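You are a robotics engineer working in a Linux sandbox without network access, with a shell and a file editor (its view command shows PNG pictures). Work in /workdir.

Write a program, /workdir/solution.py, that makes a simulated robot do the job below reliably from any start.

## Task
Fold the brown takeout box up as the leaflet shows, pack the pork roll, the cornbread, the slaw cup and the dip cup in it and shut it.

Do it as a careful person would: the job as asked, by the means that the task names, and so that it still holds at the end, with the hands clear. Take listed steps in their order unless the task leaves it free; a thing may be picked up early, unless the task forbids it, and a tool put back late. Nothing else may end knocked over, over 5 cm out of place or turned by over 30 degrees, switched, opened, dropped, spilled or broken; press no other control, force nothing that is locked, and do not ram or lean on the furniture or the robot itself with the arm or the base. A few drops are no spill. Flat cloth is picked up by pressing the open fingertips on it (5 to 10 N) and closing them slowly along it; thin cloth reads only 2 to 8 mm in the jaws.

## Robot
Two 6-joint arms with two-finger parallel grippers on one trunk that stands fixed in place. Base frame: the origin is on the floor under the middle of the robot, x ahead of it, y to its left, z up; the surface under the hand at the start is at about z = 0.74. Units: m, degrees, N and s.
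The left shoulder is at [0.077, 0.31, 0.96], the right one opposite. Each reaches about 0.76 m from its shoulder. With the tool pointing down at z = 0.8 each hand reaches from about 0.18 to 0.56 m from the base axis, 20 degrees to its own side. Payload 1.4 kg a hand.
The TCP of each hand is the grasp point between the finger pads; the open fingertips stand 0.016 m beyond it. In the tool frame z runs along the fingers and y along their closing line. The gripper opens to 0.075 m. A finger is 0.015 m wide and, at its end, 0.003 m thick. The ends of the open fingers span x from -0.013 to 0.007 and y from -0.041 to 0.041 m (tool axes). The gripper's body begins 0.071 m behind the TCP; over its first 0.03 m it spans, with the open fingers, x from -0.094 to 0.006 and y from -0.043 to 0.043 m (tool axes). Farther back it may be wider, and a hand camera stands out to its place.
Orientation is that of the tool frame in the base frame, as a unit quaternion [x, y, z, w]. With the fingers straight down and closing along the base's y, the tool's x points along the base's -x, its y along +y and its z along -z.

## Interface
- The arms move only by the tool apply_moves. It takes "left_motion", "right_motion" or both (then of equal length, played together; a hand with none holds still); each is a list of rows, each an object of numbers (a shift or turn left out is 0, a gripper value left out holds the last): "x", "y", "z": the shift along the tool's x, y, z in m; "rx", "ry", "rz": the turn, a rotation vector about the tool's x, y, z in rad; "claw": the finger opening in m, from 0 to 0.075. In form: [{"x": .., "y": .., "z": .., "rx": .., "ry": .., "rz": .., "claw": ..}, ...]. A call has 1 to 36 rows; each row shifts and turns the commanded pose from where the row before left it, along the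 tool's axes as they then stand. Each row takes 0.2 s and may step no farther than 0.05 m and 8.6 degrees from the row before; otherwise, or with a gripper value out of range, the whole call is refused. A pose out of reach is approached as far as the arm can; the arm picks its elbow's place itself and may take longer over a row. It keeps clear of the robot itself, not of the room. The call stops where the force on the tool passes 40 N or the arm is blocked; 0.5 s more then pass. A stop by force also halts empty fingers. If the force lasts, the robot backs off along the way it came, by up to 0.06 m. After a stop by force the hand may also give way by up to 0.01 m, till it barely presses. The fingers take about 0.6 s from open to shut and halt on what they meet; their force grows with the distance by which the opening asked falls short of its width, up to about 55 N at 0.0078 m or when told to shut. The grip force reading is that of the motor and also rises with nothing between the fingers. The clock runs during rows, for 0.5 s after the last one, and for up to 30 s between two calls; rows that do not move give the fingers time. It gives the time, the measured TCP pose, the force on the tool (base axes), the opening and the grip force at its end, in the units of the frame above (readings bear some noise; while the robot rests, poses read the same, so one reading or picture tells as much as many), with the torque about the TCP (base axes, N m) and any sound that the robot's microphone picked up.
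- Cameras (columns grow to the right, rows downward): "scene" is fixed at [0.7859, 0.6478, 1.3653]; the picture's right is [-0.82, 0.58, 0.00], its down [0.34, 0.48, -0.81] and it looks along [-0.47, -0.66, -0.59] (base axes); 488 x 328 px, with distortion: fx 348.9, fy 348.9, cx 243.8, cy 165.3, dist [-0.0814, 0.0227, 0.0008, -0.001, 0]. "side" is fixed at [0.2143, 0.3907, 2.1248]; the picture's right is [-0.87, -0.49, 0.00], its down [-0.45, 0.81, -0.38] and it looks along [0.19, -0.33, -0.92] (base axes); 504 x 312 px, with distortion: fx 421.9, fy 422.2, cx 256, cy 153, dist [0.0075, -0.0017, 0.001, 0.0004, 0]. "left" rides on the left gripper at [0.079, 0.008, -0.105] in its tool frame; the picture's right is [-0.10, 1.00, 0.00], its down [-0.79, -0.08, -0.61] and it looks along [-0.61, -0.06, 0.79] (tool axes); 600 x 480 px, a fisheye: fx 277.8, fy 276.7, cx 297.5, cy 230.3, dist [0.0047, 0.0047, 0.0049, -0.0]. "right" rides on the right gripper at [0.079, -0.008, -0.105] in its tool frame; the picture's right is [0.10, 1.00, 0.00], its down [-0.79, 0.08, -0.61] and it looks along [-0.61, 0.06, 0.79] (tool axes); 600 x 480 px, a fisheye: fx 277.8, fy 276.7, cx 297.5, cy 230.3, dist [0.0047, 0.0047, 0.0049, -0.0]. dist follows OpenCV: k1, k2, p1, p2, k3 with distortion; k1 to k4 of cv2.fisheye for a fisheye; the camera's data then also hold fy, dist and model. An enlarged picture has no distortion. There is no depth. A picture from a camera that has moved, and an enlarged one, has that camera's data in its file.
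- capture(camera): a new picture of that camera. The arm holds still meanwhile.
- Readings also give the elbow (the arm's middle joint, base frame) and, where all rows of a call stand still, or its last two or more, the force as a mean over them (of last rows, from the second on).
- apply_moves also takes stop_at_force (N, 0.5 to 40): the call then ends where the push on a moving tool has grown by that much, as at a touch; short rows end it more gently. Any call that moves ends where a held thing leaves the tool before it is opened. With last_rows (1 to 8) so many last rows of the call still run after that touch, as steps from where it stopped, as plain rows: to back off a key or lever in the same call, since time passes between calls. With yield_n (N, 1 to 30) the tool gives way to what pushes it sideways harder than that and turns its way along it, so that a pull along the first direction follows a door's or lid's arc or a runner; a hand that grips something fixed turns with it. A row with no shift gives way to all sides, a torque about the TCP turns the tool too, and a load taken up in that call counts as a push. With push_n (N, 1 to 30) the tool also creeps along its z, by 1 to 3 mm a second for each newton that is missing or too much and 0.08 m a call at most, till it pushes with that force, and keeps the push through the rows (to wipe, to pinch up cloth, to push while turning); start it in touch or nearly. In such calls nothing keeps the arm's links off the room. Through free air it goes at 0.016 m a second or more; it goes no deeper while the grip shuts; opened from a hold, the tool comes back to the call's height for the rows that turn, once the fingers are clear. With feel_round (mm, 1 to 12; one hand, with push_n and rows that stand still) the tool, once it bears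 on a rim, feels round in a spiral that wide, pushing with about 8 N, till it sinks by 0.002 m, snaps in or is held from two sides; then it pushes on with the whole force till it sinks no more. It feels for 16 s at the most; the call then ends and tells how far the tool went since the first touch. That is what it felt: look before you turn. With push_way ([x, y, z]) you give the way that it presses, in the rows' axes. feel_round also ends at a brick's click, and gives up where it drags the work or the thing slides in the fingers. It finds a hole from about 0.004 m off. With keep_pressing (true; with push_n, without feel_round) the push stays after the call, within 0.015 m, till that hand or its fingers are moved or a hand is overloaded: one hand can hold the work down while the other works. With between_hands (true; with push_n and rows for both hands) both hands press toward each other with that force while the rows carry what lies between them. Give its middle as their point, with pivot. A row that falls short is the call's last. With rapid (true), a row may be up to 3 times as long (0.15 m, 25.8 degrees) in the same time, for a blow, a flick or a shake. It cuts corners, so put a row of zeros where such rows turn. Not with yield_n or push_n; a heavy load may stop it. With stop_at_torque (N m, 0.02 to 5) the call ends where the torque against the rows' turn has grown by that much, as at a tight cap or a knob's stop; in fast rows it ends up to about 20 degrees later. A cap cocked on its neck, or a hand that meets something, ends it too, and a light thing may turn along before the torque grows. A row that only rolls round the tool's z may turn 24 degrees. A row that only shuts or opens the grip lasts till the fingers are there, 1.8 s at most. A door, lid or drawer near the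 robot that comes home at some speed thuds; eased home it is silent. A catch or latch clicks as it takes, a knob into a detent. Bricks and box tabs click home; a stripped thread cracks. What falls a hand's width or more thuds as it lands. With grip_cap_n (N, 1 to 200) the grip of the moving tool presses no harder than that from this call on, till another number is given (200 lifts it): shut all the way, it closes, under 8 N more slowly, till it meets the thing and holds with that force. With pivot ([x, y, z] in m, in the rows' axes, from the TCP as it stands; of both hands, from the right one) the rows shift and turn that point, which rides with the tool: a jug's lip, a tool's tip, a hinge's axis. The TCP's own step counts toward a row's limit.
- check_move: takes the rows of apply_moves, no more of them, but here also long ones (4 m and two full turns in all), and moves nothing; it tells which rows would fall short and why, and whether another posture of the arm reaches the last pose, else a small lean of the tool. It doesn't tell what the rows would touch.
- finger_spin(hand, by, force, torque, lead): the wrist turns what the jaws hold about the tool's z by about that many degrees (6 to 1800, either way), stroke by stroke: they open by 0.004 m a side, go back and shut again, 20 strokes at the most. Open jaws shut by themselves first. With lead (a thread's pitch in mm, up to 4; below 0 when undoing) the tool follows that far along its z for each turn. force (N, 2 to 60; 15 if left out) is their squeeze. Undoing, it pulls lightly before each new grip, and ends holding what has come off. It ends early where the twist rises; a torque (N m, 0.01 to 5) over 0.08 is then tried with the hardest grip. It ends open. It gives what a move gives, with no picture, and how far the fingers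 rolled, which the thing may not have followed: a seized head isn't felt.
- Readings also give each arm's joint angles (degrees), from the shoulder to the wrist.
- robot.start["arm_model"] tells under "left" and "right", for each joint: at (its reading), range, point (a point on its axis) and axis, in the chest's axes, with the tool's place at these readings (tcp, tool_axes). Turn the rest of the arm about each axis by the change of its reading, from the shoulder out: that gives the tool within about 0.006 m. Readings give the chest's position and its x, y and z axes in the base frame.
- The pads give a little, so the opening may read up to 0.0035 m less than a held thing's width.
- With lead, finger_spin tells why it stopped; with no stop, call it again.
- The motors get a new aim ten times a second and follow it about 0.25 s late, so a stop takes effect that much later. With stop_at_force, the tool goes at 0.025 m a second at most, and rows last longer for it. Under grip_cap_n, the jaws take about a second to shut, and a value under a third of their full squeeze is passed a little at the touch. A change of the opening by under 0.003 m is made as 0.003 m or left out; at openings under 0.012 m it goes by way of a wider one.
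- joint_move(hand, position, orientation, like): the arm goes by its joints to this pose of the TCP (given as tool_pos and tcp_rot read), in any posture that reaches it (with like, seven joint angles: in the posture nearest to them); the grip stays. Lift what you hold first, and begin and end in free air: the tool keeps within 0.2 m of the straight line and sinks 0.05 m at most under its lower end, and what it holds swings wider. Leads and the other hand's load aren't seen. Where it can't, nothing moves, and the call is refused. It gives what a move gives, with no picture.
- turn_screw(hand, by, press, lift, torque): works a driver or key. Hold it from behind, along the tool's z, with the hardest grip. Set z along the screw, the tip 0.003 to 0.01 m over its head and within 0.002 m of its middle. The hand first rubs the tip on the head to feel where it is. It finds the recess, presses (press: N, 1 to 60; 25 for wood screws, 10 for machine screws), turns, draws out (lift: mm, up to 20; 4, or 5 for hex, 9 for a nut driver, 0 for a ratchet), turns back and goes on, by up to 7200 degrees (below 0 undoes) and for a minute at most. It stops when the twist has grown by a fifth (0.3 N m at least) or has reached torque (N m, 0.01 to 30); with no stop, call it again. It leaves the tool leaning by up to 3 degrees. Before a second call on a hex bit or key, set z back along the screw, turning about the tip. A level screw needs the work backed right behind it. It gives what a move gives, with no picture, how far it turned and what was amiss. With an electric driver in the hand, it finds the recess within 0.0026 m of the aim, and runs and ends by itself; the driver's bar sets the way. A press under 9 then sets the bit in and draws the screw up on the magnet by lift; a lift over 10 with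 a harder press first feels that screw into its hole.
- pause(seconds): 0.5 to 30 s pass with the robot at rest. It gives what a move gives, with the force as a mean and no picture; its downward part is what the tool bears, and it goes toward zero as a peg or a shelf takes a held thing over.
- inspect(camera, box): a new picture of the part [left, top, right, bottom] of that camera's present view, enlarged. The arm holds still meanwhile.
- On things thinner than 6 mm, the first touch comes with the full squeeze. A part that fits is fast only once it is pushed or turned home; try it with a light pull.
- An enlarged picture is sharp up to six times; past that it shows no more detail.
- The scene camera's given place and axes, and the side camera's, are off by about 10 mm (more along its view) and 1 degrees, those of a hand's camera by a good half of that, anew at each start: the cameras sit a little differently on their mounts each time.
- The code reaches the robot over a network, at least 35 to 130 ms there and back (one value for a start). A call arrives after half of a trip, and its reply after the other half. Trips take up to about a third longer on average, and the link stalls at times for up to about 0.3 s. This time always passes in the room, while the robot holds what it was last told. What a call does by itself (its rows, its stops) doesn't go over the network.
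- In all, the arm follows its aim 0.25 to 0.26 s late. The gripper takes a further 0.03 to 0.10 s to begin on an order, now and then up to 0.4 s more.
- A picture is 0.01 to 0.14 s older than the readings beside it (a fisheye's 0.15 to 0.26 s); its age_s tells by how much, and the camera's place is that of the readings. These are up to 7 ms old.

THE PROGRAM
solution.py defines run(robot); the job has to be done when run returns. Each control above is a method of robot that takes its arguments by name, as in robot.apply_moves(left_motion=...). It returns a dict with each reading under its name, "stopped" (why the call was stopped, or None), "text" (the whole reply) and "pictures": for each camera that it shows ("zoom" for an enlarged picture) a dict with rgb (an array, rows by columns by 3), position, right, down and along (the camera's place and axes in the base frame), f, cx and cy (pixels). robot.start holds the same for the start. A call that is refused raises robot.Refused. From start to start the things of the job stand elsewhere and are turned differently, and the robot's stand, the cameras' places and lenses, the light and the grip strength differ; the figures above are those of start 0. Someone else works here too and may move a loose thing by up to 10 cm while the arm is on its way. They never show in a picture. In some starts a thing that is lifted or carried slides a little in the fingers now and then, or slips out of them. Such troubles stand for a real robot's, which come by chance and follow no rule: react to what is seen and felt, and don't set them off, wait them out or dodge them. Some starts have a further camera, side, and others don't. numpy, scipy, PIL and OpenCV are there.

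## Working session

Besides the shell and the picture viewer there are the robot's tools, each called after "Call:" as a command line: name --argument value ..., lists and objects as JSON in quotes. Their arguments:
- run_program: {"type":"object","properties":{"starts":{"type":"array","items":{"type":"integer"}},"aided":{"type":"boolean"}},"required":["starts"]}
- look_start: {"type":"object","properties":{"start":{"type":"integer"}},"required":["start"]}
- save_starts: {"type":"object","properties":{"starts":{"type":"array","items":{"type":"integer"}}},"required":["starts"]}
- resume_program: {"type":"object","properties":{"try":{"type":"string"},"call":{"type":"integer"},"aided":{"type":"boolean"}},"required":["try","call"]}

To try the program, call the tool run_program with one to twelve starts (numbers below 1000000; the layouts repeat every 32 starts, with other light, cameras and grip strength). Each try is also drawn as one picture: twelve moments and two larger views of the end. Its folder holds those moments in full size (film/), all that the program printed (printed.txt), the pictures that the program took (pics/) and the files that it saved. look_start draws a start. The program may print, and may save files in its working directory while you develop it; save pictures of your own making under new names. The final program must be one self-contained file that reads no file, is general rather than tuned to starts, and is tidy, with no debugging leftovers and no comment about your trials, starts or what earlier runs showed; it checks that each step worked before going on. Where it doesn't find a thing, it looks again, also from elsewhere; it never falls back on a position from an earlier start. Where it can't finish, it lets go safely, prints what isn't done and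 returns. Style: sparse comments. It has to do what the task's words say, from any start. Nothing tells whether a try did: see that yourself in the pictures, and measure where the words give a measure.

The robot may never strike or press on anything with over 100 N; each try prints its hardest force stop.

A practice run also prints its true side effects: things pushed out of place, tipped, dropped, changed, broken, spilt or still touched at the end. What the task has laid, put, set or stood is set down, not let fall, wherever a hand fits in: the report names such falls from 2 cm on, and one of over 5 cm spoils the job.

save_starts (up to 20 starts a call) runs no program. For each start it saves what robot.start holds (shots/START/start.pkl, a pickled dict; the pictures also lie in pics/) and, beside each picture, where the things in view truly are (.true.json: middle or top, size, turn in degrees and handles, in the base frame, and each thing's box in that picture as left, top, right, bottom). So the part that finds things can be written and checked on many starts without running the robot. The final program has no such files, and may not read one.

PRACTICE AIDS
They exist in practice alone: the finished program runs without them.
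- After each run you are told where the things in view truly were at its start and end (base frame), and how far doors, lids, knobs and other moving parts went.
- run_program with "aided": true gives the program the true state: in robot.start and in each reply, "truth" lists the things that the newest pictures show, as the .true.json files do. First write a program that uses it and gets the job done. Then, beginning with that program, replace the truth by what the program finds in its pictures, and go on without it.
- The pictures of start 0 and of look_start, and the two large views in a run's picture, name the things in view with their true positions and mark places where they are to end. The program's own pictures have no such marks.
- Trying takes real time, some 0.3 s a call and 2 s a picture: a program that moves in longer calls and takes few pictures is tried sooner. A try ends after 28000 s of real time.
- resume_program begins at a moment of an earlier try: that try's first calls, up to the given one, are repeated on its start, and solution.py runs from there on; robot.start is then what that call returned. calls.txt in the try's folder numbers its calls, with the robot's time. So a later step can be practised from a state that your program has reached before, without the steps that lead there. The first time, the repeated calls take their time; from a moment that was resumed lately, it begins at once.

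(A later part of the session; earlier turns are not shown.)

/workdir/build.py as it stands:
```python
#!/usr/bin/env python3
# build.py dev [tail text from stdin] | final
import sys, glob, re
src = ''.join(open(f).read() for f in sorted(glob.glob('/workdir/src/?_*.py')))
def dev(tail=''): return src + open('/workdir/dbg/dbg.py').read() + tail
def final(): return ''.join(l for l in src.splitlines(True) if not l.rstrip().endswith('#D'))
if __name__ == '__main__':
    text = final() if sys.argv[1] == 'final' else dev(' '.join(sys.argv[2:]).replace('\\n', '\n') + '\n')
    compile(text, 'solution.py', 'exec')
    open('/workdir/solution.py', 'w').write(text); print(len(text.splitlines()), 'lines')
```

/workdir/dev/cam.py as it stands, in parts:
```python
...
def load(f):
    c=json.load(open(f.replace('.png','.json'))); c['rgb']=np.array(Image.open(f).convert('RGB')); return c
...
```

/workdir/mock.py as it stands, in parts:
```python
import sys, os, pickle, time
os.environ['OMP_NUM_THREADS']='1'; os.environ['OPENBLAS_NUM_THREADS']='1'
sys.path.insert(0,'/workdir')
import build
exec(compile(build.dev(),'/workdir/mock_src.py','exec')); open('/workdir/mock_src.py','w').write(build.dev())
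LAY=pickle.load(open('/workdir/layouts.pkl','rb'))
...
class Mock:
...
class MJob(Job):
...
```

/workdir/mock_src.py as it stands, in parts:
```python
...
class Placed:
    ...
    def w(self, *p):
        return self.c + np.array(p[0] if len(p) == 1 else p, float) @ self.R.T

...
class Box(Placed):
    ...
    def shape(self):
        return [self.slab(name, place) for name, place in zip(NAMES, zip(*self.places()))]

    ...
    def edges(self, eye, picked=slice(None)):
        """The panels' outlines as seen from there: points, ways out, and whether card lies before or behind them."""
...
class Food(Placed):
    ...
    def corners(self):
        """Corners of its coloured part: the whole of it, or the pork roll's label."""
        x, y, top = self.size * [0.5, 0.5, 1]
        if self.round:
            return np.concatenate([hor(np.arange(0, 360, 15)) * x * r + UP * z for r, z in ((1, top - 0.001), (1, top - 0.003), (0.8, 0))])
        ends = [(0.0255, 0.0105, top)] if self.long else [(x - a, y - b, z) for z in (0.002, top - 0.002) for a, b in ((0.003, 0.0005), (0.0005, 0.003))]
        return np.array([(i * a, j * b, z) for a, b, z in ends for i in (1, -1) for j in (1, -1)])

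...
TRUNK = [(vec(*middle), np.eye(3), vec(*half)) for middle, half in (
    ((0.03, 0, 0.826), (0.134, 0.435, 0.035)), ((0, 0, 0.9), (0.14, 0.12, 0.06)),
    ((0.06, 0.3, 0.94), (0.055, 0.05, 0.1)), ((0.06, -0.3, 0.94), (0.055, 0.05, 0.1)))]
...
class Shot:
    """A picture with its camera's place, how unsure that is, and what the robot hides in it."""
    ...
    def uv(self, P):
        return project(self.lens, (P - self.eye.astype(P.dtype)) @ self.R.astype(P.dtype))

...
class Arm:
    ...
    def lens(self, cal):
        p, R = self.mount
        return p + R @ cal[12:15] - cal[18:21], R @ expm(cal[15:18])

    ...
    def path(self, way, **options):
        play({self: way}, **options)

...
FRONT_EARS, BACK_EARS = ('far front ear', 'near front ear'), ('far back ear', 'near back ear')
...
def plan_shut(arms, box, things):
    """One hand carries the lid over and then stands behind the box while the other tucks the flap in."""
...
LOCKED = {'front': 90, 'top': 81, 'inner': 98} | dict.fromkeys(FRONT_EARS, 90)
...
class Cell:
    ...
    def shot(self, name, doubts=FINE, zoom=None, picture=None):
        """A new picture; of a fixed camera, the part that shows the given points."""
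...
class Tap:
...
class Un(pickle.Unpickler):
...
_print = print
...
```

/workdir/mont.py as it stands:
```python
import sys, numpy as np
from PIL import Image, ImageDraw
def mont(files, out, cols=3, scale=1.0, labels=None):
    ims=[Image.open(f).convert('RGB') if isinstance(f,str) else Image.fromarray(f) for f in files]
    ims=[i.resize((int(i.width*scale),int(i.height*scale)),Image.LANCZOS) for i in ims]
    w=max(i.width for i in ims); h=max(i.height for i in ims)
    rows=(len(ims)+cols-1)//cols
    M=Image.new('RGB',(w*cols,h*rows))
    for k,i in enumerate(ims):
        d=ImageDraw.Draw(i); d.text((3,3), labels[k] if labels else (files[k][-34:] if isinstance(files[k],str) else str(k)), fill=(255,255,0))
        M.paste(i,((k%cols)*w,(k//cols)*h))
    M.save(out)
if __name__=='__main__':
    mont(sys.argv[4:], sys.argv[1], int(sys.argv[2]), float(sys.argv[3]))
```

Call:
run_program --starts '[0,1,2,3,4,5]' --aided true

```text
start 0: the program ran to its end; ended at 68 s after 46 calls; force stops 0; side effects: none; picture: runs/086_start0/film.png
truly, at the start (base frame, m): brown takeout box middle [0.413, -0.205, 0.741], turned 112.0 degrees; pork roll middle [0.568, 0.06, 0.759], turned 72.0 degrees; brown takeout box inside top [0.411, -0.205, 0.743], turned 112.0 degrees; cornbread middle [0.741, 0.09, 0.757], turned 101.0 degrees; slaw cup middle [0.68, -0.028, 0.76], turned 83.0 degrees; dip cup middle [0.636, 0.201, 0.756], turned 179.0 degrees; brown takeout box back wall middle [0.303, -0.249, 0.741], turned to -0.0 degrees (shut 90.0, open 0.0); brown takeout box right back ear middle [0.256, -0.13, 0.741], turned to 0.0 degrees (shut 90.0, open 0.0); brown takeout box right side middle [0.364, -0.086, 0.741], turned to 0.0 degrees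 (shut 90.0, open 0.0); brown takeout box left back ear middle [0.352, -0.368, 0.741], turned to 0.0 degrees (shut 90.0, open 0.0); brown takeout box lid middle [0.198, -0.292, 0.741], turned to 0.0 degrees (shut 90.0, open 0.0); brown takeout box left side middle [0.461, -0.324, 0.741], turned to 0.0 degrees (shut 90.0, open 0.0); brown takeout box right lid wing middle [0.151, -0.184, 0.741], turned to 0.0 degrees (shut 90.0, open 0.0); brown takeout box front wall middle [0.522, -0.16, 0.741], turned to -0.0 degrees (shut 90.0, open 0.0); brown takeout box left lid wing middle [0.239, -0.402, 0.741], turned to 0.0 degrees (shut 90.0, open 0.0); brown takeout box right front ear middle [0.473, -0.042, 0.741], turned to -0.0 degrees (shut 90.0, open 0.0)
truly, at the end (base frame, m): brown takeout box middle [0.413, -0.205, 0.741], turned 112.0 degrees; pork roll middle [0.568, 0.06, 0.759], turned 72.0 degrees; brown takeout box inside top [0.411, -0.205, 0.743], turned 112.0 degrees; cornbread middle [0.741, 0.09, 0.757], turned 101.0 degrees; slaw cup middle [0.68, -0.028, 0.76], turned 83.0 degrees; dip cup middle [0.636, 0.201, 0.756], turned 179.0 degrees; brown takeout box left front ear middle [0.57, -0.279, 0.741], turned to -0.0 degrees (shut 90.0, open 0.0); brown takeout box front wall middle [0.522, -0.16, 0.741], turned to -0.0 degrees (shut 90.0, open 0.0); brown takeout box wall top middle [0.55, -0.149, 0.741], turned to -0.0 degrees (shut 90.0, open 0.0); brown takeout box inner wall middle [0.577, -0.138, 0.741], turned to -0.0 degrees (shut 90.0, open 0.0); brown takeout box left side middle [0.461, -0.324, 0.741], turned to 0.0 degrees (shut 90.0, open 0.0); brown takeout box right front ear middle [0.473, -0.042, 0.741], turned to -0.0 degrees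 (shut 90.0, open 0.0); leaflet middle [0.636, -0.473, 0.873], turned -132.0 degrees; brown takeout box left back ear middle [0.352, -0.368, 0.741], turned to 0.0 degrees (shut 90.0, open 0.0); brown takeout box right side middle [0.364, -0.086, 0.741], turned to 0.0 degrees (shut 90.0, open 0.0); brown takeout box back wall middle [0.303, -0.249, 0.741], turned to -0.0 degrees (shut 90.0, open 0.0)
truly, parts that move: brown takeout box back wall turns from 90 (shut) to 0 (open) degrees: -0 at the start, -0 to -0 on the way, -0 at the end; brown takeout box right back ear turns from 90 (shut) to 0 (open) degrees: 0 at the start, 0 to 0 on the way, 0 at the end; brown takeout box right side turns from 90 (shut) to 0 (open) degrees: 0 at the start, 0 to 0 on the way, 0 at the end; brown takeout box left back ear turns from 90 (shut) to 0 (open) degrees: 0 at the start, 0 to 0 on the way, 0 at the end; brown takeout box lid turns from 90 (shut) to 0 (open) degrees: 0 at the start, 0 to 0 on the way, 0 at the end; brown takeout box left side turns from 90 (shut) to 0 (open) degrees: 0 at the start, 0 to 0 on the way, 0 at the end; brown takeout box right lid wing turns from 90 (shut) to 0 (open) degrees: 0 at the start, 0 to 0 on the way, 0 at the end; brown takeout box front wall turns from 90 (shut) to 0 (open) degrees: -0 at the start, -0 to -0 on the way, -0 at the end

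start 1: the program ran to its end; ended at 66 s after 46 calls; force stops 0; side effects: none; picture: runs/086_start1/film.png
truly, at the start (base frame, m): brown takeout box middle [0.262, -0.167, 0.741], turned 126.0 degrees; pork roll middle [0.524, 0.201, 0.759], turned -135.0 degrees; brown takeout box inside top [0.26, -0.168, 0.743], turned 126.0 degrees; cornbread middle [0.621, 0.167, 0.757], turned 176.0 degrees; slaw cup middle [0.65, 0.019, 0.76], turned 56.0 degrees; dip cup middle [0.468, 0.079, 0.756], turned 50.0 degrees; brown takeout box right side middle [0.186, -0.064, 0.741], turned to 0.0 degrees (shut 90.0, open 0.0); brown takeout box right front ear middle [0.281, 0.005, 0.741], turned to -0.0 degrees (shut 90.0, open 0.0); brown takeout box front wall middle [0.357, -0.097, 0.741], turned to -0.0 degrees (shut 90.0, open 0.0); brown takeout box wall top middle [0.381, -0.08, 0.741], turned to -0.0 degrees (shut 90.0, open 0.0); brown takeout box inner wall middle [0.405, -0.062, 0.741], turned to -0.0 degrees (shut 90.0, open 0.0); brown takeout box back wall middle [0.166, -0.237, 0.741], turned to -0.0 degrees (shut 90.0, open 0.0); brown takeout box left side middle [0.337, -0.271, 0.741], turned to 0.0 degrees (shut 90.0, open 0.0); brown takeout box left front ear middle [0.432, -0.201, 0.741], turned to -0.0 degrees (shut 90.0, open 0.0); brown takeout box left back ear middle [0.243, -0.34, 0.741], turned to 0.0 degrees (shut 90.0, open 0.0); brown takeout box lid middle [0.075, -0.304, 0.741], turned to 0.0 degrees (shut 90.0, open 0.0)
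truly, at the end (base frame, m): brown takeout box middle [0.262, -0.167, 0.741], turned 126.0 degrees; pork roll middle [0.524, 0.201, 0.759], turned -135.0 degrees; brown takeout box inside top [0.26, -0.168, 0.743], turned 126.0 degrees; cornbread middle [0.621, 0.167, 0.757], turned 176.0 degrees; slaw cup middle [0.65, 0.019, 0.76], turned 56.0 degrees; dip cup middle [0.468, 0.079, 0.756], turned 50.0 degrees; brown takeout box left front ear middle [0.432, -0.201, 0.741], turned to -0.0 degrees (shut 90.0, open 0.0); brown takeout box wall top middle [0.381, -0.08, 0.741], turned to -0.0 degrees (shut 90.0, open 0.0); brown takeout box inner wall middle [0.405, -0.062, 0.741], turned to -0.0 degrees (shut 90.0, open 0.0); brown takeout box front wall middle [0.357, -0.097, 0.741], turned to -0.0 degrees (shut 90.0, open 0.0); leaflet middle [0.54, -0.373, 0.873], turned -131.0 degrees; brown takeout box left side middle [0.337, -0.271, 0.741], turned to 0.0 degrees (shut 90.0, open 0.0); brown takeout box right front ear middle [0.281, 0.005, 0.741], turned to -0.0 degrees (shut 90.0, open 0.0); brown takeout box left back ear middle [0.243, -0.34, 0.741], turned to 0.0 degrees (shut 90.0, open 0.0); brown takeout box right side middle [0.186, -0.064, 0.741], turned to 0.0 degrees (shut 90.0, open 0.0); brown takeout box back wall middle [0.166, -0.237, 0.741], turned to -0.0 degrees (shut 90.0, open 0.0)
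truly, parts that move: brown takeout box right side turns from 90 (shut) to 0 (open) degrees: 0 at the start, 0 to 0 on the way, 0 at the end; brown takeout box right front ear turns from 90 (shut) to 0 (open) degrees: -0 at the start, -0 to -0 on the way, -0 at the end; brown takeout box front wall turns from 90 (shut) to 0 (open) degrees: -0 at the start, -0 to -0 on the way, -0 at the end; brown takeout box wall top turns from 90 (shut) to 0 (open) degrees: -0 at the start, -0 to -0 on the way, -0 at the end; brown takeout box inner wall turns from 90 (shut) to 0 (open) degrees: -0 at the start, -0 to -0 on the way, -0 at the end; brown takeout box back wall turns from 90 (shut) to 0 (open) degrees: -0 at the start, -0 to -0 on the way, -0 at the end; brown takeout box left side turns from 90 (shut) to 0 (open) degrees: 0 at the start, 0 to 0 on the way, 0 at the end; brown takeout box left front ear turns from 90 (shut) to 0 (open) degrees: -0 at the start, -0 to -0 on the way, -0 at the end

start 2: the program ran to its end; ended at 79 s after 47 calls; force stops 0; side effects: none; picture: runs/086_start2/film.png
truly, at the start (base frame, m): brown takeout box middle [0.401, -0.172, 0.741], turned 170.0 degrees; pork roll middle [0.318, 0.206, 0.759], turned -44.0 degrees; brown takeout box inside top [0.4, -0.173, 0.743], turned 170.0 degrees; cornbread middle [0.296, 0.055, 0.757], turned -118.0 degrees; slaw cup middle [0.565, 0.136, 0.76], turned 70.0 degrees; dip cup middle [0.423, 0.18, 0.756], turned 178.0 degrees; brown takeout box right side middle [0.274, -0.15, 0.741], turned to 0.0 degrees (shut 90.0, open 0.0); brown takeout box right front ear middle [0.294, -0.034, 0.741], turned to -0.0 degrees (shut 90.0, open 0.0); brown takeout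 box front wall middle [0.421, -0.055, 0.741], turned to -0.0 degrees (shut 90.0, open 0.0); brown takeout box right back ear middle [0.254, -0.266, 0.741], turned to 0.0 degrees (shut 90.0, open 0.0); brown takeout box wall top middle [0.426, -0.026, 0.741], turned to -0.0 degrees (shut 90.0, open 0.0); brown takeout box inner wall middle [0.431, 0.003, 0.741], turned to -0.0 degrees (shut 90.0, open 0.0); brown takeout box back wall middle [0.381, -0.288, 0.741], turned to -0.0 degrees (shut 90.0, open 0.0); brown takeout box left side middle [0.527, -0.193, 0.741], turned to 0.0 degrees (shut 90.0, open 0.0); brown takeout box left front ear middle [0.547, -0.077, 0.741], turned to -0.0 degrees (shut 90.0, open 0.0); brown takeout box right lid wing middle [0.245, -0.383, 0.741], turned to 0.0 degrees (shut 90.0, open 0.0)
truly, at the end (base frame, m): brown takeout box middle [0.401, -0.172, 0.741], turned 170.0 degrees; pork roll middle [0.318, 0.206, 0.759], turned -44.0 degrees; brown takeout box inside top [0.4, -0.173, 0.743], turned 170.0 degrees; cornbread middle [0.296, 0.055, 0.757], turned -118.0 degrees; slaw cup middle [0.565, 0.136, 0.76], turned 70.0 degrees; dip cup middle [0.423, 0.18, 0.756], turned 178.0 degrees; brown takeout box front wall middle [0.421, -0.055, 0.741], turned to -0.0 degrees (shut 90.0, open 0.0); brown takeout box wall top middle [0.426, -0.026, 0.741], turned to -0.0 degrees (shut 90.0, open 0.0); brown takeout box inner wall middle [0.431, 0.003, 0.741], turned to -0.0 degrees (shut 90.0, open 0.0); brown takeout box right front ear middle [0.294, -0.034, 0.741], turned to -0.0 degrees (shut 90.0, open 0.0); brown takeout box left front ear middle [0.547, -0.077, 0.741], turned to -0.0 degrees (shut 90.0, open 0.0); brown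 takeout box right side middle [0.274, -0.15, 0.741], turned to 0.0 degrees (shut 90.0, open 0.0); brown takeout box left side middle [0.527, -0.193, 0.741], turned to 0.0 degrees (shut 90.0, open 0.0); brown takeout box back wall middle [0.381, -0.288, 0.741], turned to -0.0 degrees (shut 90.0, open 0.0); brown takeout box right back ear middle [0.254, -0.266, 0.741], turned to 0.0 degrees (shut 90.0, open 0.0); brown takeout box left back ear middle [0.507, -0.309, 0.741], turned to 0.0 degrees (shut 90.0, open 0.0)
truly, parts that move: brown takeout box right side turns from 90 (shut) to 0 (open) degrees: 0 at the start, 0 to 0 on the way, 0 at the end; brown takeout box right front ear turns from 90 (shut) to 0 (open) degrees: -0 at the start, -0 to -0 on the way, -0 at the end; brown takeout box front wall turns from 90 (shut) to 0 (open) degrees: -0 at the start, -0 to -0 on the way, -0 at the end; brown takeout box right back ear turns from 90 (shut) to 0 (open) degrees: 0 at the start, 0 to 0 on the way, 0 at the end; brown takeout box wall top turns from 90 (shut) to 0 (open) degrees: -0 at the start, -0 to -0 on the way, -0 at the end; brown takeout box inner wall turns from 90 (shut) to 0 (open) degrees: -0 at the start, -0 to -0 on the way, -0 at the end; brown takeout box back wall turns from 90 (shut) to 0 (open) degrees: -0 at the start, -0 to -0 on the way, -0 at the end; brown takeout box left side turns from 90 (shut) to 0 (open) degrees: 0 at the start, 0 to 0 on the way, 0 at the end

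start 3: the program ran to its end; ended at 78 s after 47 calls; force stops 0; side effects: none; picture: runs/086_start3/film.png
truly, at the start (base frame, m): brown takeout box middle [0.316, -0.149, 0.741], turned 138.0 degrees; pork roll middle [0.512, 0.174, 0.759], turned -158.0 degrees; brown takeout box inside top [0.315, -0.15, 0.743], turned 138.0 degrees; cornbread middle [0.569, 0.091, 0.757], turned -64.0 degrees; slaw cup middle [0.705, 0.152, 0.76], turned -165.0 degrees; dip cup middle [0.59, -0.09, 0.756], turned -138.0 degrees; brown takeout box front wall middle [0.395, -0.061, 0.741], turned to -0.0 degrees (shut 90.0, open 0.0); brown takeout box right side middle [0.221, -0.063, 0.741], turned to 0.0 degrees (shut 90.0, open 0.0); brown takeout box wall top middle [0.415, -0.039, 0.741], turned to -0.0 degrees (shut 90.0, open 0.0); brown takeout box right front ear middle [0.3, 0.025, 0.741], turned to -0.0 degrees (shut 90.0, open 0.0); brown takeout box inner wall middle [0.435, -0.017, 0.741], turned to -0.0 degrees (shut 90.0, open 0.0); brown takeout box back wall middle [0.236, -0.236, 0.741], turned to -0.0 degrees (shut 90.0, open 0.0); brown takeout box left side middle [0.411, -0.234, 0.741], turned to 0.0 degrees (shut 90.0, open 0.0); brown takeout box left front ear middle [0.49, -0.147, 0.741], turned to -0.0 degrees (shut 90.0, open 0.0); brown takeout box right back ear middle [0.142, -0.15, 0.741], turned to 0.0 degrees (shut 90.0, open 0.0); brown takeout box left back ear middle [0.332, -0.322, 0.741], turned to 0.0 degrees (shut 90.0, open 0.0)
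truly, at the end (base frame, m): brown takeout box middle [0.316, -0.149, 0.741], turned 138.0 degrees; pork roll middle [0.512, 0.174, 0.759], turned -158.0 degrees; brown takeout box inside top [0.315, -0.15, 0.743], turned 138.0 degrees; cornbread middle [0.569, 0.091, 0.757], turned -64.0 degrees; slaw cup middle [0.705, 0.152, 0.76], turned -165.0 degrees; dip cup middle [0.59, -0.09, 0.756], turned -138.0 degrees; brown takeout box left front ear middle [0.49, -0.147, 0.741], turned to -0.0 degrees (shut 90.0, open 0.0); brown takeout box inner wall middle [0.435, -0.017, 0.741], turned to -0.0 degrees (shut 90.0, open 0.0); brown takeout box wall top middle [0.415, -0.039, 0.741], turned to -0.0 degrees (shut 90.0, open 0.0); brown takeout box front wall middle [0.395, -0.061, 0.741], turned to -0.0 degrees (shut 90.0, open 0.0); brown takeout box left side middle [0.411, -0.234, 0.741], turned to 0.0 degrees (shut 90.0, open 0.0); leaflet middle [0.625, -0.391, 0.873], turned -135.0 degrees; brown takeout box right front ear middle [0.3, 0.025, 0.741], turned to -0.0 degrees (shut 90.0, open 0.0); brown takeout box left back ear middle [0.332, -0.322, 0.741], turned to 0.0 degrees (shut 90.0, open 0.0); brown takeout box right side middle [0.221, -0.063, 0.741], turned to 0.0 degrees (shut 90.0, open 0.0); brown takeout box back wall middle [0.236, -0.236, 0.741], turned to -0.0 degrees (shut 90.0, open 0.0)
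truly, parts that move: brown takeout box front wall turns from 90 (shut) to 0 (open) degrees: -0 at the start, -0 to -0 on the way, -0 at the end; brown takeout box right side turns from 90 (shut) to 0 (open) degrees: 0 at the start, 0 to 0 on the way, 0 at the end; brown takeout box wall top turns from 90 (shut) to 0 (open) degrees: -0 at the start, -0 to -0 on the way, -0 at the end; brown takeout box right front ear turns from 90 (shut) to 0 (open) degrees: -0 at the start, -0 to -0 on the way, -0 at the end; brown takeout box inner wall turns from 90 (shut) to 0 (open) degrees: -0 at the start, -0 to -0 on the way, -0 at the end; brown takeout box back wall turns from 90 (shut) to 0 (open) degrees: -0 at the start, -0 to -0 on the way, -0 at the end; brown takeout box left side turns from 90 (shut) to 0 (open) degrees: 0 at the start, 0 to 0 on the way, 0 at the end; brown takeout box left front ear turns from 90 (shut) to 0 (open) degrees: -0 at the start, -0 to -0 on the way, -0 at the end

start 4: the program ran to its end; ended at 78 s after 48 calls; force stops 0; side effects: none; picture: runs/086_start4/film.png
truly, at the start (base frame, m): brown takeout box middle [0.414, -0.098, 0.741], turned 133.0 degrees; pork roll middle [0.644, 0.273, 0.759], turned -77.0 degrees; brown takeout box inside top [0.413, -0.099, 0.743], turned 133.0 degrees; cornbread middle [0.75, 0.199, 0.757], turned 143.0 degrees; slaw cup middle [0.554, 0.19, 0.76], turned -61.0 degrees; dip cup middle [0.716, 0.113, 0.756], turned 52.0 degrees; brown takeout box right back ear middle [0.241, -0.085, 0.741], turned to 0.0 degrees (shut 90.0, open 0.0); brown takeout box right side middle [0.326, -0.005, 0.741], turned to 0.0 degrees (shut 90.0, open 0.0); brown takeout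 box right front ear middle [0.412, 0.076, 0.741], turned to -0.0 degrees (shut 90.0, open 0.0); brown takeout box back wall middle [0.328, -0.179, 0.741], turned to -0.0 degrees (shut 90.0, open 0.0); brown takeout box right lid wing middle [0.162, -0.173, 0.741], turned to 0.0 degrees (shut 90.0, open 0.0); brown takeout box lid middle [0.245, -0.256, 0.741], turned to 0.0 degrees (shut 90.0, open 0.0); brown takeout box front wall middle [0.5, -0.017, 0.741], turned to -0.0 degrees (shut 90.0, open 0.0); brown takeout box wall top middle [0.522, 0.003, 0.741], turned to -0.0 degrees (shut 90.0, open 0.0); brown takeout box inner wall middle [0.543, 0.024, 0.741], turned to -0.0 degrees (shut 90.0, open 0.0); brown takeout box left back ear middle [0.416, -0.272, 0.741], turned to 0.0 degrees (shut 90.0, open 0.0)
truly, at the end (base frame, m): brown takeout box middle [0.414, -0.098, 0.741], turned 133.0 degrees; pork roll middle [0.644, 0.273, 0.759], turned -77.0 degrees; brown takeout box inside top [0.413, -0.099, 0.743], turned 133.0 degrees; cornbread middle [0.75, 0.199, 0.757], turned 143.0 degrees; slaw cup middle [0.554, 0.19, 0.76], turned -61.0 degrees; dip cup middle [0.716, 0.113, 0.756], turned 52.0 degrees; brown takeout box wall top middle [0.522, 0.003, 0.741], turned to -0.0 degrees (shut 90.0, open 0.0); brown takeout box front wall middle [0.5, -0.017, 0.741], turned to -0.0 degrees (shut 90.0, open 0.0); brown takeout box inner wall middle [0.543, 0.024, 0.741], turned to -0.0 degrees (shut 90.0, open 0.0); brown takeout box left front ear middle [0.587, -0.111, 0.741], turned to -0.0 degrees (shut 90.0, open 0.0); brown takeout box left side middle [0.502, -0.191, 0.741], turned to 0.0 degrees (shut 90.0, open 0.0); brown takeout box right front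 ear middle [0.412, 0.076, 0.741], turned to -0.0 degrees (shut 90.0, open 0.0); leaflet middle [0.574, -0.309, 0.873], turned -133.0 degrees; brown takeout box right side middle [0.326, -0.005, 0.741], turned to 0.0 degrees (shut 90.0, open 0.0); brown takeout box back wall middle [0.328, -0.179, 0.741], turned to -0.0 degrees (shut 90.0, open 0.0); brown takeout box left back ear middle [0.416, -0.272, 0.741], turned to 0.0 degrees (shut 90.0, open 0.0)
truly, parts that move: brown takeout box right back ear turns from 90 (shut) to 0 (open) degrees: 0 at the start, 0 to 0 on the way, 0 at the end; brown takeout box right side turns from 90 (shut) to 0 (open) degrees: 0 at the start, 0 to 0 on the way, 0 at the end; brown takeout box right front ear turns from 90 (shut) to 0 (open) degrees: -0 at the start, -0 to -0 on the way, -0 at the end; brown takeout box back wall turns from 90 (shut) to 0 (open) degrees: -0 at the start, -0 to -0 on the way, -0 at the end; brown takeout box right lid wing turns from 90 (shut) to 0 (open) degrees: 0 at the start, 0 to 0 on the way, 0 at the end; brown takeout box lid turns from 90 (shut) to 0 (open) degrees: 0 at the start, 0 to 0 on the way, 0 at the end; brown takeout box front wall turns from 90 (shut) to 0 (open) degrees: -0 at the start, -0 to -0 on the way, -0 at the end; brown takeout box wall top turns from 90 (shut) to 0 (open) degrees: -0 at the start, -0 to -0 on the way, -0 at the end

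start 5: the program ran to its end; ended at 70 s after 48 calls; force stops 0; side effects: none; picture: runs/086_start5/film.png
truly, at the start (base frame, m): brown takeout box middle [0.412, -0.205, 0.741], turned 143.0 degrees; pork roll middle [0.384, 0.271, 0.759], turned 57.0 degrees; brown takeout box inside top [0.411, -0.207, 0.743], turned 143.0 degrees; cornbread middle [0.324, 0.106, 0.757], turned -144.0 degrees; slaw cup middle [0.645, 0.132, 0.76], turned 96.0 degrees; dip cup middle [0.46, 0.072, 0.756], turned 153.0 degrees; brown takeout box right side middle [0.31, -0.127, 0.741], turned to 0.0 degrees (shut 90.0, open 0.0); brown takeout box right front ear middle [0.382, -0.034, 0.741], turned to -0.0 degrees (shut 90.0, open 0.0); brown takeout box right back ear middle [0.239, -0.221, 0.741], turned to 0.0 degrees (shut 90.0, open 0.0); brown takeout box front wall middle [0.484, -0.111, 0.741], turned to -0.0 degrees (shut 90.0, open 0.0); brown takeout box back wall middle [0.34, -0.299, 0.741], turned to -0.0 degrees (shut 90.0, open 0.0); brown takeout box wall top middle [0.502, -0.088, 0.741], turned to -0.0 degrees (shut 90.0, open 0.0); brown takeout box inner wall middle [0.52, -0.064, 0.741], turned to -0.0 degrees (shut 90.0, open 0.0); brown takeout box right lid wing middle [0.176, -0.32, 0.741], turned to 0.0 degrees (shut 90.0, open 0.0); brown takeout box left side middle [0.514, -0.283, 0.741], turned to 0.0 degrees (shut 90.0, open 0.0); brown takeout box lid middle [0.271, -0.389, 0.741], turned to -0.0 degrees (shut 90.0, open 0.0)
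truly, at the end (base frame, m): brown takeout box middle [0.412, -0.205, 0.741], turned 143.0 degrees; pork roll middle [0.384, 0.271, 0.759], turned 57.0 degrees; brown takeout box inside top [0.411, -0.207, 0.743], turned 143.0 degrees; cornbread middle [0.324, 0.106, 0.757], turned -144.0 degrees; slaw cup middle [0.645, 0.132, 0.76], turned 96.0 degrees; dip cup middle [0.46, 0.072, 0.756], turned 153.0 degrees; brown takeout box wall top middle [0.502, -0.088, 0.741], turned to -0.0 degrees (shut 90.0, open 0.0); brown takeout box inner wall middle [0.52, -0.064, 0.741], turned to -0.0 degrees (shut 90.0, open 0.0); brown takeout box front wall middle [0.484, -0.111, 0.741], turned to -0.0 degrees (shut 90.0, open 0.0); brown takeout box left front ear middle [0.585, -0.19, 0.741], turned to -0.0 degrees (shut 90.0, open 0.0); brown takeout box left side middle [0.514, -0.283, 0.741], turned to 0.0 degrees (shut 90.0, open 0.0); leaflet middle [0.723, -0.276, 0.873], turned -94.0 degrees; brown takeout box right front ear middle [0.382, -0.034, 0.741], turned to -0.0 degrees (shut 90.0, open 0.0); brown takeout box right side middle [0.31, -0.127, 0.741], turned to 0.0 degrees (shut 90.0, open 0.0); brown takeout box back wall middle [0.34, -0.299, 0.741], turned to -0.0 degrees (shut 90.0, open 0.0); brown takeout box left back ear middle [0.442, -0.376, 0.741], turned to 0.0 degrees (shut 90.0, open 0.0)
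truly, parts that move: brown takeout box right side turns from 90 (shut) to 0 (open) degrees: 0 at the start, 0 to 0 on the way, 0 at the end; brown takeout box right front ear turns from 90 (shut) to 0 (open) degrees: -0 at the start, -0 to -0 on the way, -0 at the end; brown takeout box right back ear turns from 90 (shut) to 0 (open) degrees: 0 at the start, 0 to 0 on the way, 0 at the end; brown takeout box front wall turns from 90 (shut) to 0 (open) degrees: -0 at the start, -0 to -0 on the way, -0 at the end; brown takeout box back wall turns from 90 (shut) to 0 (open) degrees: -0 at the start, -0 to -0 on the way, -0 at the end; brown takeout box wall top turns from 90 (shut) to 0 (open) degrees: -0 at the start, -0 to -0 on the way, -0 at the end; brown takeout box inner wall turns from 90 (shut) to 0 (open) degrees: -0 at the start, -0 to -0 on the way, -0 at the end; brown takeout box right lid wing turns from 90 (shut) to 0 (open) degrees: 0 at the start, 0 to 0 on the way, 0 at the end
```

```bash
cd /workdir; for s in 0 1 2 3 4 5; do echo "--- $s"; grep -v 'view ' runs/086_start$s/log.txt | cut -c1-330; grep 'view ' runs/086_start$s/log.txt | sed 's/.*\] \([0-9]*\) \[\(.*\)\]/\1/' | tr '\n' ' '; grep 'view ' runs/086_start$s/log.txt | sed -n '8p;16p' | sed 's/.*\[//' | tr '\n' ' '; echo; done; cat mock1.txt
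```

```text
--- 0
 blank 484 239
 misfit 0.72 [403.3 -203.5 111.9] [0.1 -0.1 0.6 0.6 -0.1 0.3 -0. 0. -0.4 -0.3 -1.4 0. 1.2 -0.5 1.1 0.1 -0.5 -0.1 -0.2 -0.5 0.2 0.1 -1.1 1.2 -0.7] [0.2 -0.2 0.5 0.4 -0.2 0.3 0.3 0. 0. 1. -0.1 0.1 -0.8 -0.1 0. 0. 0.1 -0. -0. 0.5 -0.4 -0. 0.2 -0.4 -0.4]
 fixed scene 146 [-7.3 -6.8 0.4] [-0.1 -0.1 0.2]
 fixed side 117 [-9.4 2.7 -1. ] [-0.8 -0.5 -0.6]
 table [17. 10. 27. 12.] 134.94662586117744 [-222. 524.3 921. 717.7]
 off [-9.7 1.5 -0.1]
 FOOD 46 cornbread err [0.9 -0.9 3.4] 0.65 302 
 FOOD 46 slaw cup err [0.4 0.3 0. ] 0.82 284 
 FOOD 46 dip cup err [0.1 -0.3 0. ] 0.48 153 
 FOOD 46 pork roll err [-0.3 0. 1.2] 0.92 310 
== near (try 1) call 46 t 68 cpu 9 [403.3 -203.5 111.9]
END call 46 t 68.0 cpu 9 mem 173 front=-0 top=-0 inner=-0 back=-0 lid=0 flap=0 near=0 nbe=0 nfe=-0 nw=0 far=0 fbe=0 ffe=-0 fw=0
126 114 98 107 121 130 106 99 123 131 134 101 89 93 89 111 5, 0] 3, 3] 
--- 1
 blank 300 159
 misfit 0.52 [271.6 -167.6 126.2] [0.3 0.5 0.2 -1. -0.2 0.2 -0.4 -0.1 0.2 -0.5 -2.1 0.1 0.2 -0. 0.5 0.3 0.1 -0. -0.2 -0.3 0.4 -0.1 -0.1 0.6 -0.3] [0. -0.5 0.1 -0.5 -0. -0.2 0.3 -0. 0. 0.8 0. 0. 0. -0.7 0.4 0.2 0. 0.1 -0.5 -0.3 0. 0.1 0.4 -0.2 -0.8]
 fixed scene 105 [7.8 -5.2 -14.1] [0.2 0.3 -0.2]
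 fixed side 80 [4.5 -1.1 -5.6] [-0.3 -0.9 -0.3]
 table [22. 3. 18. 14.] 135.23963848925 [-139.8 -inf 559.8 678.3]
 off [9.6 -0.6 0.2]
 FOOD 46 cornbread err [-0.4 0.7 -1.6] 0.84 285 
 FOOD 46 slaw cup err [-0.8 0.3 0. ] 0.67 302 
 FOOD 46 dip cup err [-0.2 0.2 0. ] 0.53 300 
 FOOD 46 pork roll err [0.2 0.6 -1.4] 0.77 292 
== near (try 1) call 46 t 66 cpu 9 [271.6 -167.6 126.2]
END call 46 t 66.0 cpu 9 mem 174 front=-0 top=-0 inner=-0 back=-0 lid=0 near=0 nbe=0 nfe=-0 far=0 fbe=0 ffe=-0 fw=0
68 70 73 67 102 72 90 98 111 85 94 91 88 62 74 61 3, 5] 4, 5] 
--- 2
 blank 519 233
 misfit 0.55 [399.4 -171.1 170.3] [0.4 0.3 0.2 -0.5 -0.4 -0.3 -0.7 0.1 -0.1 0.6 -2.8 0.2 0.5 -0.7 0. -0.7 0.7 -0.5 -0.6 -0.3 0.2 0.3 -0.4 0.9 -0.9] [0. -0.3 0.1 0.8 0.2 1. 0.7 -0.3 -0.4 1. -1.8 0. -0.2 -1.3 1.6 0.2 0.5 -1. 3.3 0.7 2.7 0.4 -0.1 0.3 -0.7]
 fixed scene 144 [-2.5 7.6 -8. ] [-1.2 -0.1 0.5]
 fixed side 137 [0.8 3.6 -3.5] [0.3 -0. 0.3]
 table [4. 10. 25. 21.] 180.0983443737689 [-inf 441.8 873.1 368.2]
 off [-1.6 0.9 0.3]
 FOOD 47 cornbread err [1.3 -1.6 -0.2] 0.85 302 
 FOOD 47 slaw cup err [-1.1 -0.2 0. ] 0.88 227 
 FOOD 47 dip cup err [0.2 -2.5 0. ] 0.78 298 
 FOOD 47 pork roll err [0.5 -2.5 -1.1] 0.89 354 
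== near (try 1) call 47 t 78 cpu 10 [399.4 -171.1 170.3]
END call 47 t 78.1 cpu 10 mem 174 front=-0 top=-0 inner=-0 back=-0 lid=0 flap=0 near=0 nbe=0 nfe=-0 nw=0 far=0 fbe=0 ffe=-0 fw=0
115 151 139 139 151 111 109 123 98 134 98 174 135 128 160 159 4, 6] 0, 1] 
--- 3
 blank 370 183
 misfit 0.60 [305.8 -148.6 137.7] [0.2 -0.1 0.1 0.3 -0. 0.2 -0.1 -0.1 -0.1 -0.6 -2. 0.1 0.1 0.1 -0.4 -0.4 0.1 -0.1 -0.2 -0.1 0.5 0.5 0.4 0.8 -0.7] [-0. -0.2 0.5 0.6 -0.2 -0.4 0.3 0.1 -0.2 0.9 -2. -0. -0.5 0.4 0.1 -0.5 0.4 -0. 0.4 0.6 0.3 0.2 0.1 0.4 -1.1]
 fixed scene 127 [-8.4 9.4 -5.4] [0.1 0.4 -0.6]
 fixed side 83 [-7.9 -1.4 -5.3] [0.2 -0.5 -0.1]
 table [12. 6. 22. 13.] 134.74587935790885 [-173.8 -inf 611.8 715.5]
 off [-10.2 0.4 -0.3]
 FOOD 47 cornbread err [-1.8 -3. -0.6] 0.83 302 
 FOOD 47 slaw cup err [-0.3 -3. 0. ] 0.57 292 
 FOOD 47 dip cup err [0.2 -2.5 0. ] 0.57 301 
 FOOD 47 pork roll err [-0.3 -7.1 -2.1] 0.57 365 
== near (try 1) call 47 t 78 cpu 9 [305.8 -148.6 137.7]
END call 47 t 77.8 cpu 9 mem 174 front=-0 top=-0 inner=-0 back=-0 lid=0 flap=0 near=0 nbe=0 nfe=-0 nw=0 far=0 fbe=0 ffe=-0 fw=0
92 104 99 91 112 106 102 119 142 114 91 147 89 91 81 87 4, 7] 4, 5] 
--- 4
 blank 455 245
 misfit 0.58 [406.6 -97.8 133.2] [0.3 0.1 -0. 0.2 -0.3 -0.5 -0.4 0.1 -0.2 -0.7 -2. 0.1 0.5 -0.5 0.2 0.3 -0.4 -0.3 -0.1 -0.1 1.3 0.2 0.1 0.7 -0.4] [0.3 -0.1 0.2 0.9 -0.2 0.2 0.6 0. -0.2 0.8 -0.7 0.1 -0.2 0.4 -0. 0.2 0.3 0.2 -0.3 0.9 0.7 0.1 -0.1 0.3 -0.3]
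 fixed scene 141 [-2.4 -11.4 4.4] [-0.7 -0.4 -0.3]
 fixed side 145 [-5.2 -5.8 -4.3] [0.2 -0.1 0.2]
 table [23. 3. 38. 27.] 134.68877945455333 [-121.5 -inf 820.5 820.3]
 off [-7.4 0.2 0.2]
 FOOD 48 cornbread err [-1.2 0.5 0.6] 0.80 302 
 FOOD 48 slaw cup err [-0. 0.2 0. ] 0.83 258 
 FOOD 48 dip cup err [-0.1 -1.7 0. ] 0.74 292 
 FOOD 48 pork roll err [0.7 -0.7 -1.7] 0.79 365 
== near (try 1) call 48 t 78 cpu 10 [406.6 -97.8 133.2]
END call 48 t 77.7 cpu 10 mem 174 front=-0 top=-0 inner=-0 back=-0 lid=0 flap=0 near=0 nbe=0 nfe=-0 nw=0 far=0 fbe=0 ffe=-0 fw=0
111 118 132 87 114 148 145 119 181 149 108 100 116 122 97 112 3, 6] 5, 5] 
--- 5
 blank 482 257
 misfit 0.70 [406.5 -203.4 142.4] [-0.6 0.1 0.7 1.1 0.6 -0.6 1.5 0.3 -0.5 -0.6 -3.2 -0.3 0. 0.1 1.1 -0.6 0.2 -0.1 0. 0.4 -0.2 0.2 -0.3 1.2 -1.4] [-0.3 0. 0.6 -0.8 0.7 -0.7 -1.3 -0.2 -0. 1. -1.2 -0.1 0.4 0.3 -0.6 0. -0.4 0.9 -0.4 -0.4 -0.3 -0.1 -0.5 0.3 -0.1]
 fixed scene 107 [-7.8 2.2 -7.9] [-0.2 1.2 -0.8]
 fixed side 106 [-3.6 -0.6 5.8] [-0.2 -0.1 0.2]
 table [19. 22. 28. 7.] 179.94988469372177 [-223.6 821.1 919.6 -inf]
 off [-5.5 1.6 -0.6]
 FOOD 48 cornbread err [1.4 -0.1 -1.9] 0.88 213 not there
 FOOD 48 slaw cup err [-0.9 0.7 0. ] 0.84 228 
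 FOOD 48 dip cup err [1.7 -1.6 0. ] 0.59 302 
 FOOD 48 pork roll err [-0.5 -4.1 3.3] 0.74 189 
== near (try 1) call 48 t 70 cpu 9 [406.5 -203.4 142.4]
END call 48 t 70.0 cpu 9 mem 174 front=-0 top=-0 inner=-0 back=-0 lid=-0 flap=0 near=0 nbe=0 nfe=-0 nw=0 far=0 fbe=0 ffe=-0 fw=0
115 124 105 122 147 152 118 134 91 95 161 140 134 120 95 142 4, 7] 4, 3] 
Trouble at the step "shut": there is no place for the step "shut"
Trouble at the step "shut": there is no place for the step "shut"
Trouble at the step "shut": there is no place for the step "shut"
Trouble at the step "shut": there is no place for the step "shut"
Trouble at the step "shut": there is no place for the step "shut"
Trouble at the step "shut": there is no place for the step "shut"
0 FAILED the step "shut" does not succeed t 658 calls 387 cpu 152 near far ffe nfe fbe nbe S:pork D112 top S:corn pack fw H179 nw flap H161 back !SHUT !SHUT !SHUT !SHUT !SHUT !SHUT
```

```bash
cd /workdir; pkill -f mock.py; cat > smap.py <<'E'
from mock import *
import mock
m=Mock(17); mock.TAP=Tap(m); job=MJob(mock.TAP)
ST={'near':89,'far':89}|dict.fromkeys(FRONT_EARS+BACK_EARS,85)|LOCKED|{'near wing':95,'far wing':95,'flap':66,'back':18,'lid':1}
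for yaw in map(int,sys.argv[1:]):
    _print('yaw',yaw)
    ys=np.arange(0.25,-0.21,-0.05); _print('      ',' '.join('%5.2f'%y for y in ys))
    for x in np.arange(0.5,0.27,-0.04):
        out=[]
        for y in ys:
            p=plan_shut(job.arms,Box(x,y,yaw,ST),[]); out.append('%4.2f%s'%(p.merit,p.arm.name[0]) if p.arm and p.merit>0 else '  .  ')
        _print('%.2f  '%x,' '.join(out),flush=True)
E
(python3 smap.py 135 150 > /tmp/a.txt &  python3 smap.py 165 180 > /tmp/b.txt; wait); cat /tmp/a.txt /tmp/b.txt; grep -E 'try|shut' /tmp/mock/0/log.txt | tail -40 | head -22
```

```text
 try shut [410. -130. 159.] cost 0.37 merit -0.21
 try shut [450. -50. 143.] cost 0.42 merit 0.02
 try shut [390. -170. 159.] cost 0.94 merit 0.02
 try shut [410. -130. 159.] cost 2.37 merit 0.02
 try shut [450. -50. 143.] cost 2.42 merit 0.02
 try shut [430. -130. 143.] cost 2.58 merit 0.12
 try shut [450. -130. 159.] cost 2.69 merit 0.12
 try shut [430. -170. 151.] cost 2.92 merit 0.12
PRINT Trouble at the step "shut": there is no place for the step "shut"
== shut (try 4) call 387 t 658 cpu 113 [430. -90. 151.]
 try shut [410. -130. 159.] cost 0.37 merit -0.21
 try shut [450. -50. 143.] cost 0.42 merit 0.02
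 try shut [390. -170. 159.] cost 0.94 merit 0.02
 try shut [410. -130. 159.] cost 2.37 merit 0.02
 try shut [450. -50. 143.] cost 2.42 merit 0.02
 try shut [430. -130. 143.] cost 2.58 merit 0.12
 try shut [450. -130. 159.] cost 2.69 merit 0.12
 try shut [430. -170. 151.] cost 2.92 merit 0.12
PRINT Trouble at the step "shut": there is no place for the step "shut"
== shut (try 5) call 387 t 658 cpu 127 [430. -90. 151.]
 try shut [410. -130. 159.] cost 0.37 merit -0.21
 try shut [450. -50. 143.] cost 0.42 merit 0.02Traceback (most recent call last):
  File "/workdir/smap.py", line 6, in <module>
    _print('yaw',yaw)
    ^^^^^^
NameError: name '_print' is not defined. Did you mean: 'print'?
Traceback (most recent call last):
  File "/workdir/smap.py", line 6, in <module>
    _print('yaw',yaw)
    ^^^^^^
NameError: name '_print' is not defined. Did you mean: 'print'?
```

```bash
cd /workdir; cat > nt.py <<'E'
import sys, os, pickle, time, json, glob
os.environ['OMP_NUM_THREADS']='1'; os.environ['OPENBLAS_NUM_THREADS']='1'
sys.path.insert(0,'/workdir')
import build
open('/workdir/mock_src.py','w').write(build.dev()); exec(compile(build.dev(),'/workdir/mock_src.py','exec'))
from PIL import Image
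from mont import mont
print=_print
QUIET=[]
def log(*a): QUIET.append(' '.join(map(str,a)))
def notes(run,kind=None):
    f=open(f'/workdir/runs/{run}/notes.pkl','rb')
    while True:
        try: n=Un(f).load()
        except EOFError: return
        if kind is None or n['kind'] in kind: n['run']=run; yield n
def pic(run,call): return np.array(Image.open(glob.glob(f'/workdir/runs/{run}/pics/{call:03d}_*.png')[0]).convert('RGB'))
def shots_of(n): return [Shot(dict(lens,rgb=pic(n['run'],call)),pose,doubt,gains,balls,TRUNK) for call,pose,doubt,gains,balls,lens in n['shots']]
def overlay(shot,things,k=2):
    im=np.uint8(shot.lens['rgb']*np.where(shot.hidden.repeat(6,0).repeat(6,1)[:shot.rgb.shape[0],:shot.rgb.shape[1],None],0.6,1)); im=cv2.resize(im,None,fx=k,fy=k,interpolation=cv2.INTER_CUBIC)
    for t,col in things:
        if isinstance(t,Box): P,N,hid,_=t.edges(shot.eye); P=P[~hid]
        elif isinstance(t,Food): P=t.w(t.corners())
        else: P=t
        for u,v in shot.uv(P): cv2.circle(im,(int((u+.5)*k),int((v+.5)*k)),1,col,-1)
    return im
E
python3 - <<'E'
from nt import *
ims=[]
for s in (2,0):
  for f in sorted(glob.glob(f'runs/086_start{s}/pics/*_{"left" if s==2 else "right"}.png'))[1:9]:
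    ims.append(np.array(Image.open(f).convert('RGB'))[200:360,160:440])
mont(ims,'m.png',4,1.2)
for n in notes('086_start2',['views']): print(n['tips'])
for n in notes('086_start3',['views']): print(n['tips'])
E
```

```text
{'right': [array([  0. , 361.1, 215.6]), array([ -0. , 213. , 202.4])], 'left': [array([ -0. , 215.7, 208.5])]}
{'right': [array([  0. , 368.5, 203.4]), array([ -0. , 225.1, 191. ])], 'left': [array([  0. , 379.8, 183.9]), array([ -0. , 230.5, 195.8])]}
```

View /workdir/m.png

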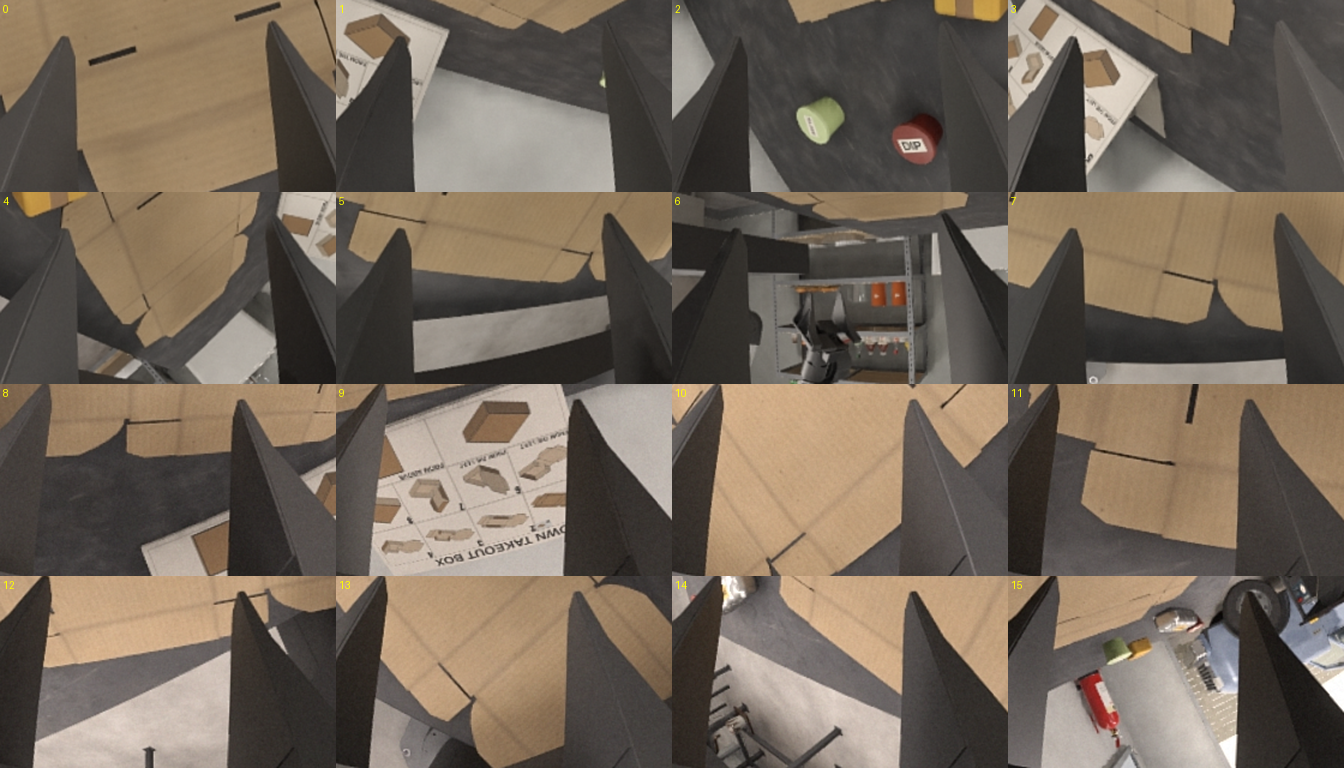

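```bash
cd /workdir; sed -i 's/_print/mock._print/g' smap.py; (python3 smap.py 135 150 > /tmp/a.txt &  python3 smap.py 165 180 > /tmp/b.txt; wait); cat /tmp/a.txt /tmp/b.txt
```

```text
yaw 135
        0.25  0.20  0.15  0.10  0.05  0.00 -0.05 -0.10 -0.15 -0.20
0.50     .     .   0.46r 0.47r 0.05r 0.24r 0.65r 0.50r 0.56r 0.61r
0.46     .     .   0.15r 0.42r 0.18r 0.04r 0.16r 0.29r 0.35r 0.55r
0.42     .     .   0.16r 0.25r 0.51r 0.47r   .   0.23r 0.25r 0.20r
0.38     .     .     .     .     .     .     .     .     .   0.03r
0.34     .     .     .     .     .     .     .     .     .     .  
0.30     .     .     .     .     .     .     .     .     .     .  
yaw 150
        0.25  0.20  0.15  0.10  0.05  0.00 -0.05 -0.10 -0.15 -0.20
0.50     .     .   0.45r 0.66r 0.48r 0.25r 0.37r 0.40r 0.67r 0.56r
0.46     .   0.45r 0.79r 0.79r 0.77r 0.70r 0.28r 0.32r 0.32r 0.22r
0.42   0.23r 0.50r 0.56r 0.56r 0.78r 0.52r 0.50r 0.12r 0.19r 0.22r
0.38     .   0.40r 0.44r 0.47r 0.40r 0.39r 0.47r 0.47r   .     .  
0.34     .   0.36r 0.18r 0.25r 0.21r 0.55r 0.40r   .   0.11r   .  
0.30     .     .     .     .     .     .     .     .     .     .  
yaw 165
        0.25  0.20  0.15  0.10  0.05  0.00 -0.05 -0.10 -0.15 -0.20
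0.50     .   0.11r 0.46r 0.69r 0.77r 0.30r 0.10r 0.27r 0.05r 0.05r
0.46   0.35r 0.43r 0.59r 0.70r 0.75r 0.56r 0.68r 0.22r   .     .  
0.42   0.25r 0.79r 0.63r 0.69r 0.72r 0.55r 0.67r 0.58r   .   0.02r
0.38   0.44r 0.78r 0.67r 0.78r 0.70r 0.75r 0.36r 0.48r   .     .  
0.34   0.32r 0.52r 0.64r 0.61r 0.40r 0.15r 0.29r   .     .     .  
0.30     .     .     .     .     .     .     .     .     .     .  
yaw 180
        0.25  0.20  0.15  0.10  0.05  0.00 -0.05 -0.10 -0.15 -0.20
0.50   0.59r 0.60r 0.35r 0.36r 0.56r 0.31r 0.27r 0.11r   .     .  
0.46   0.76r 0.75r 0.80r 0.76r 0.68r 0.50r 0.50r   .     .     .  
0.42   0.62r 0.67r 0.81r 0.80r 0.68r 0.72r 0.52r 0.41r 0.04r   .  
0.38   0.59r 0.74r 0.81r 0.81r 0.80r 0.76r 0.69r 0.44r   .     .  
0.34   0.44r 0.59r 0.75r 0.81r 0.81r 0.77r 0.40r 0.24r   .     .  
0.30   0.19r 0.23r 0.37r 0.65r 0.72r 0.65r 0.51r 0.41r   .     .  
```

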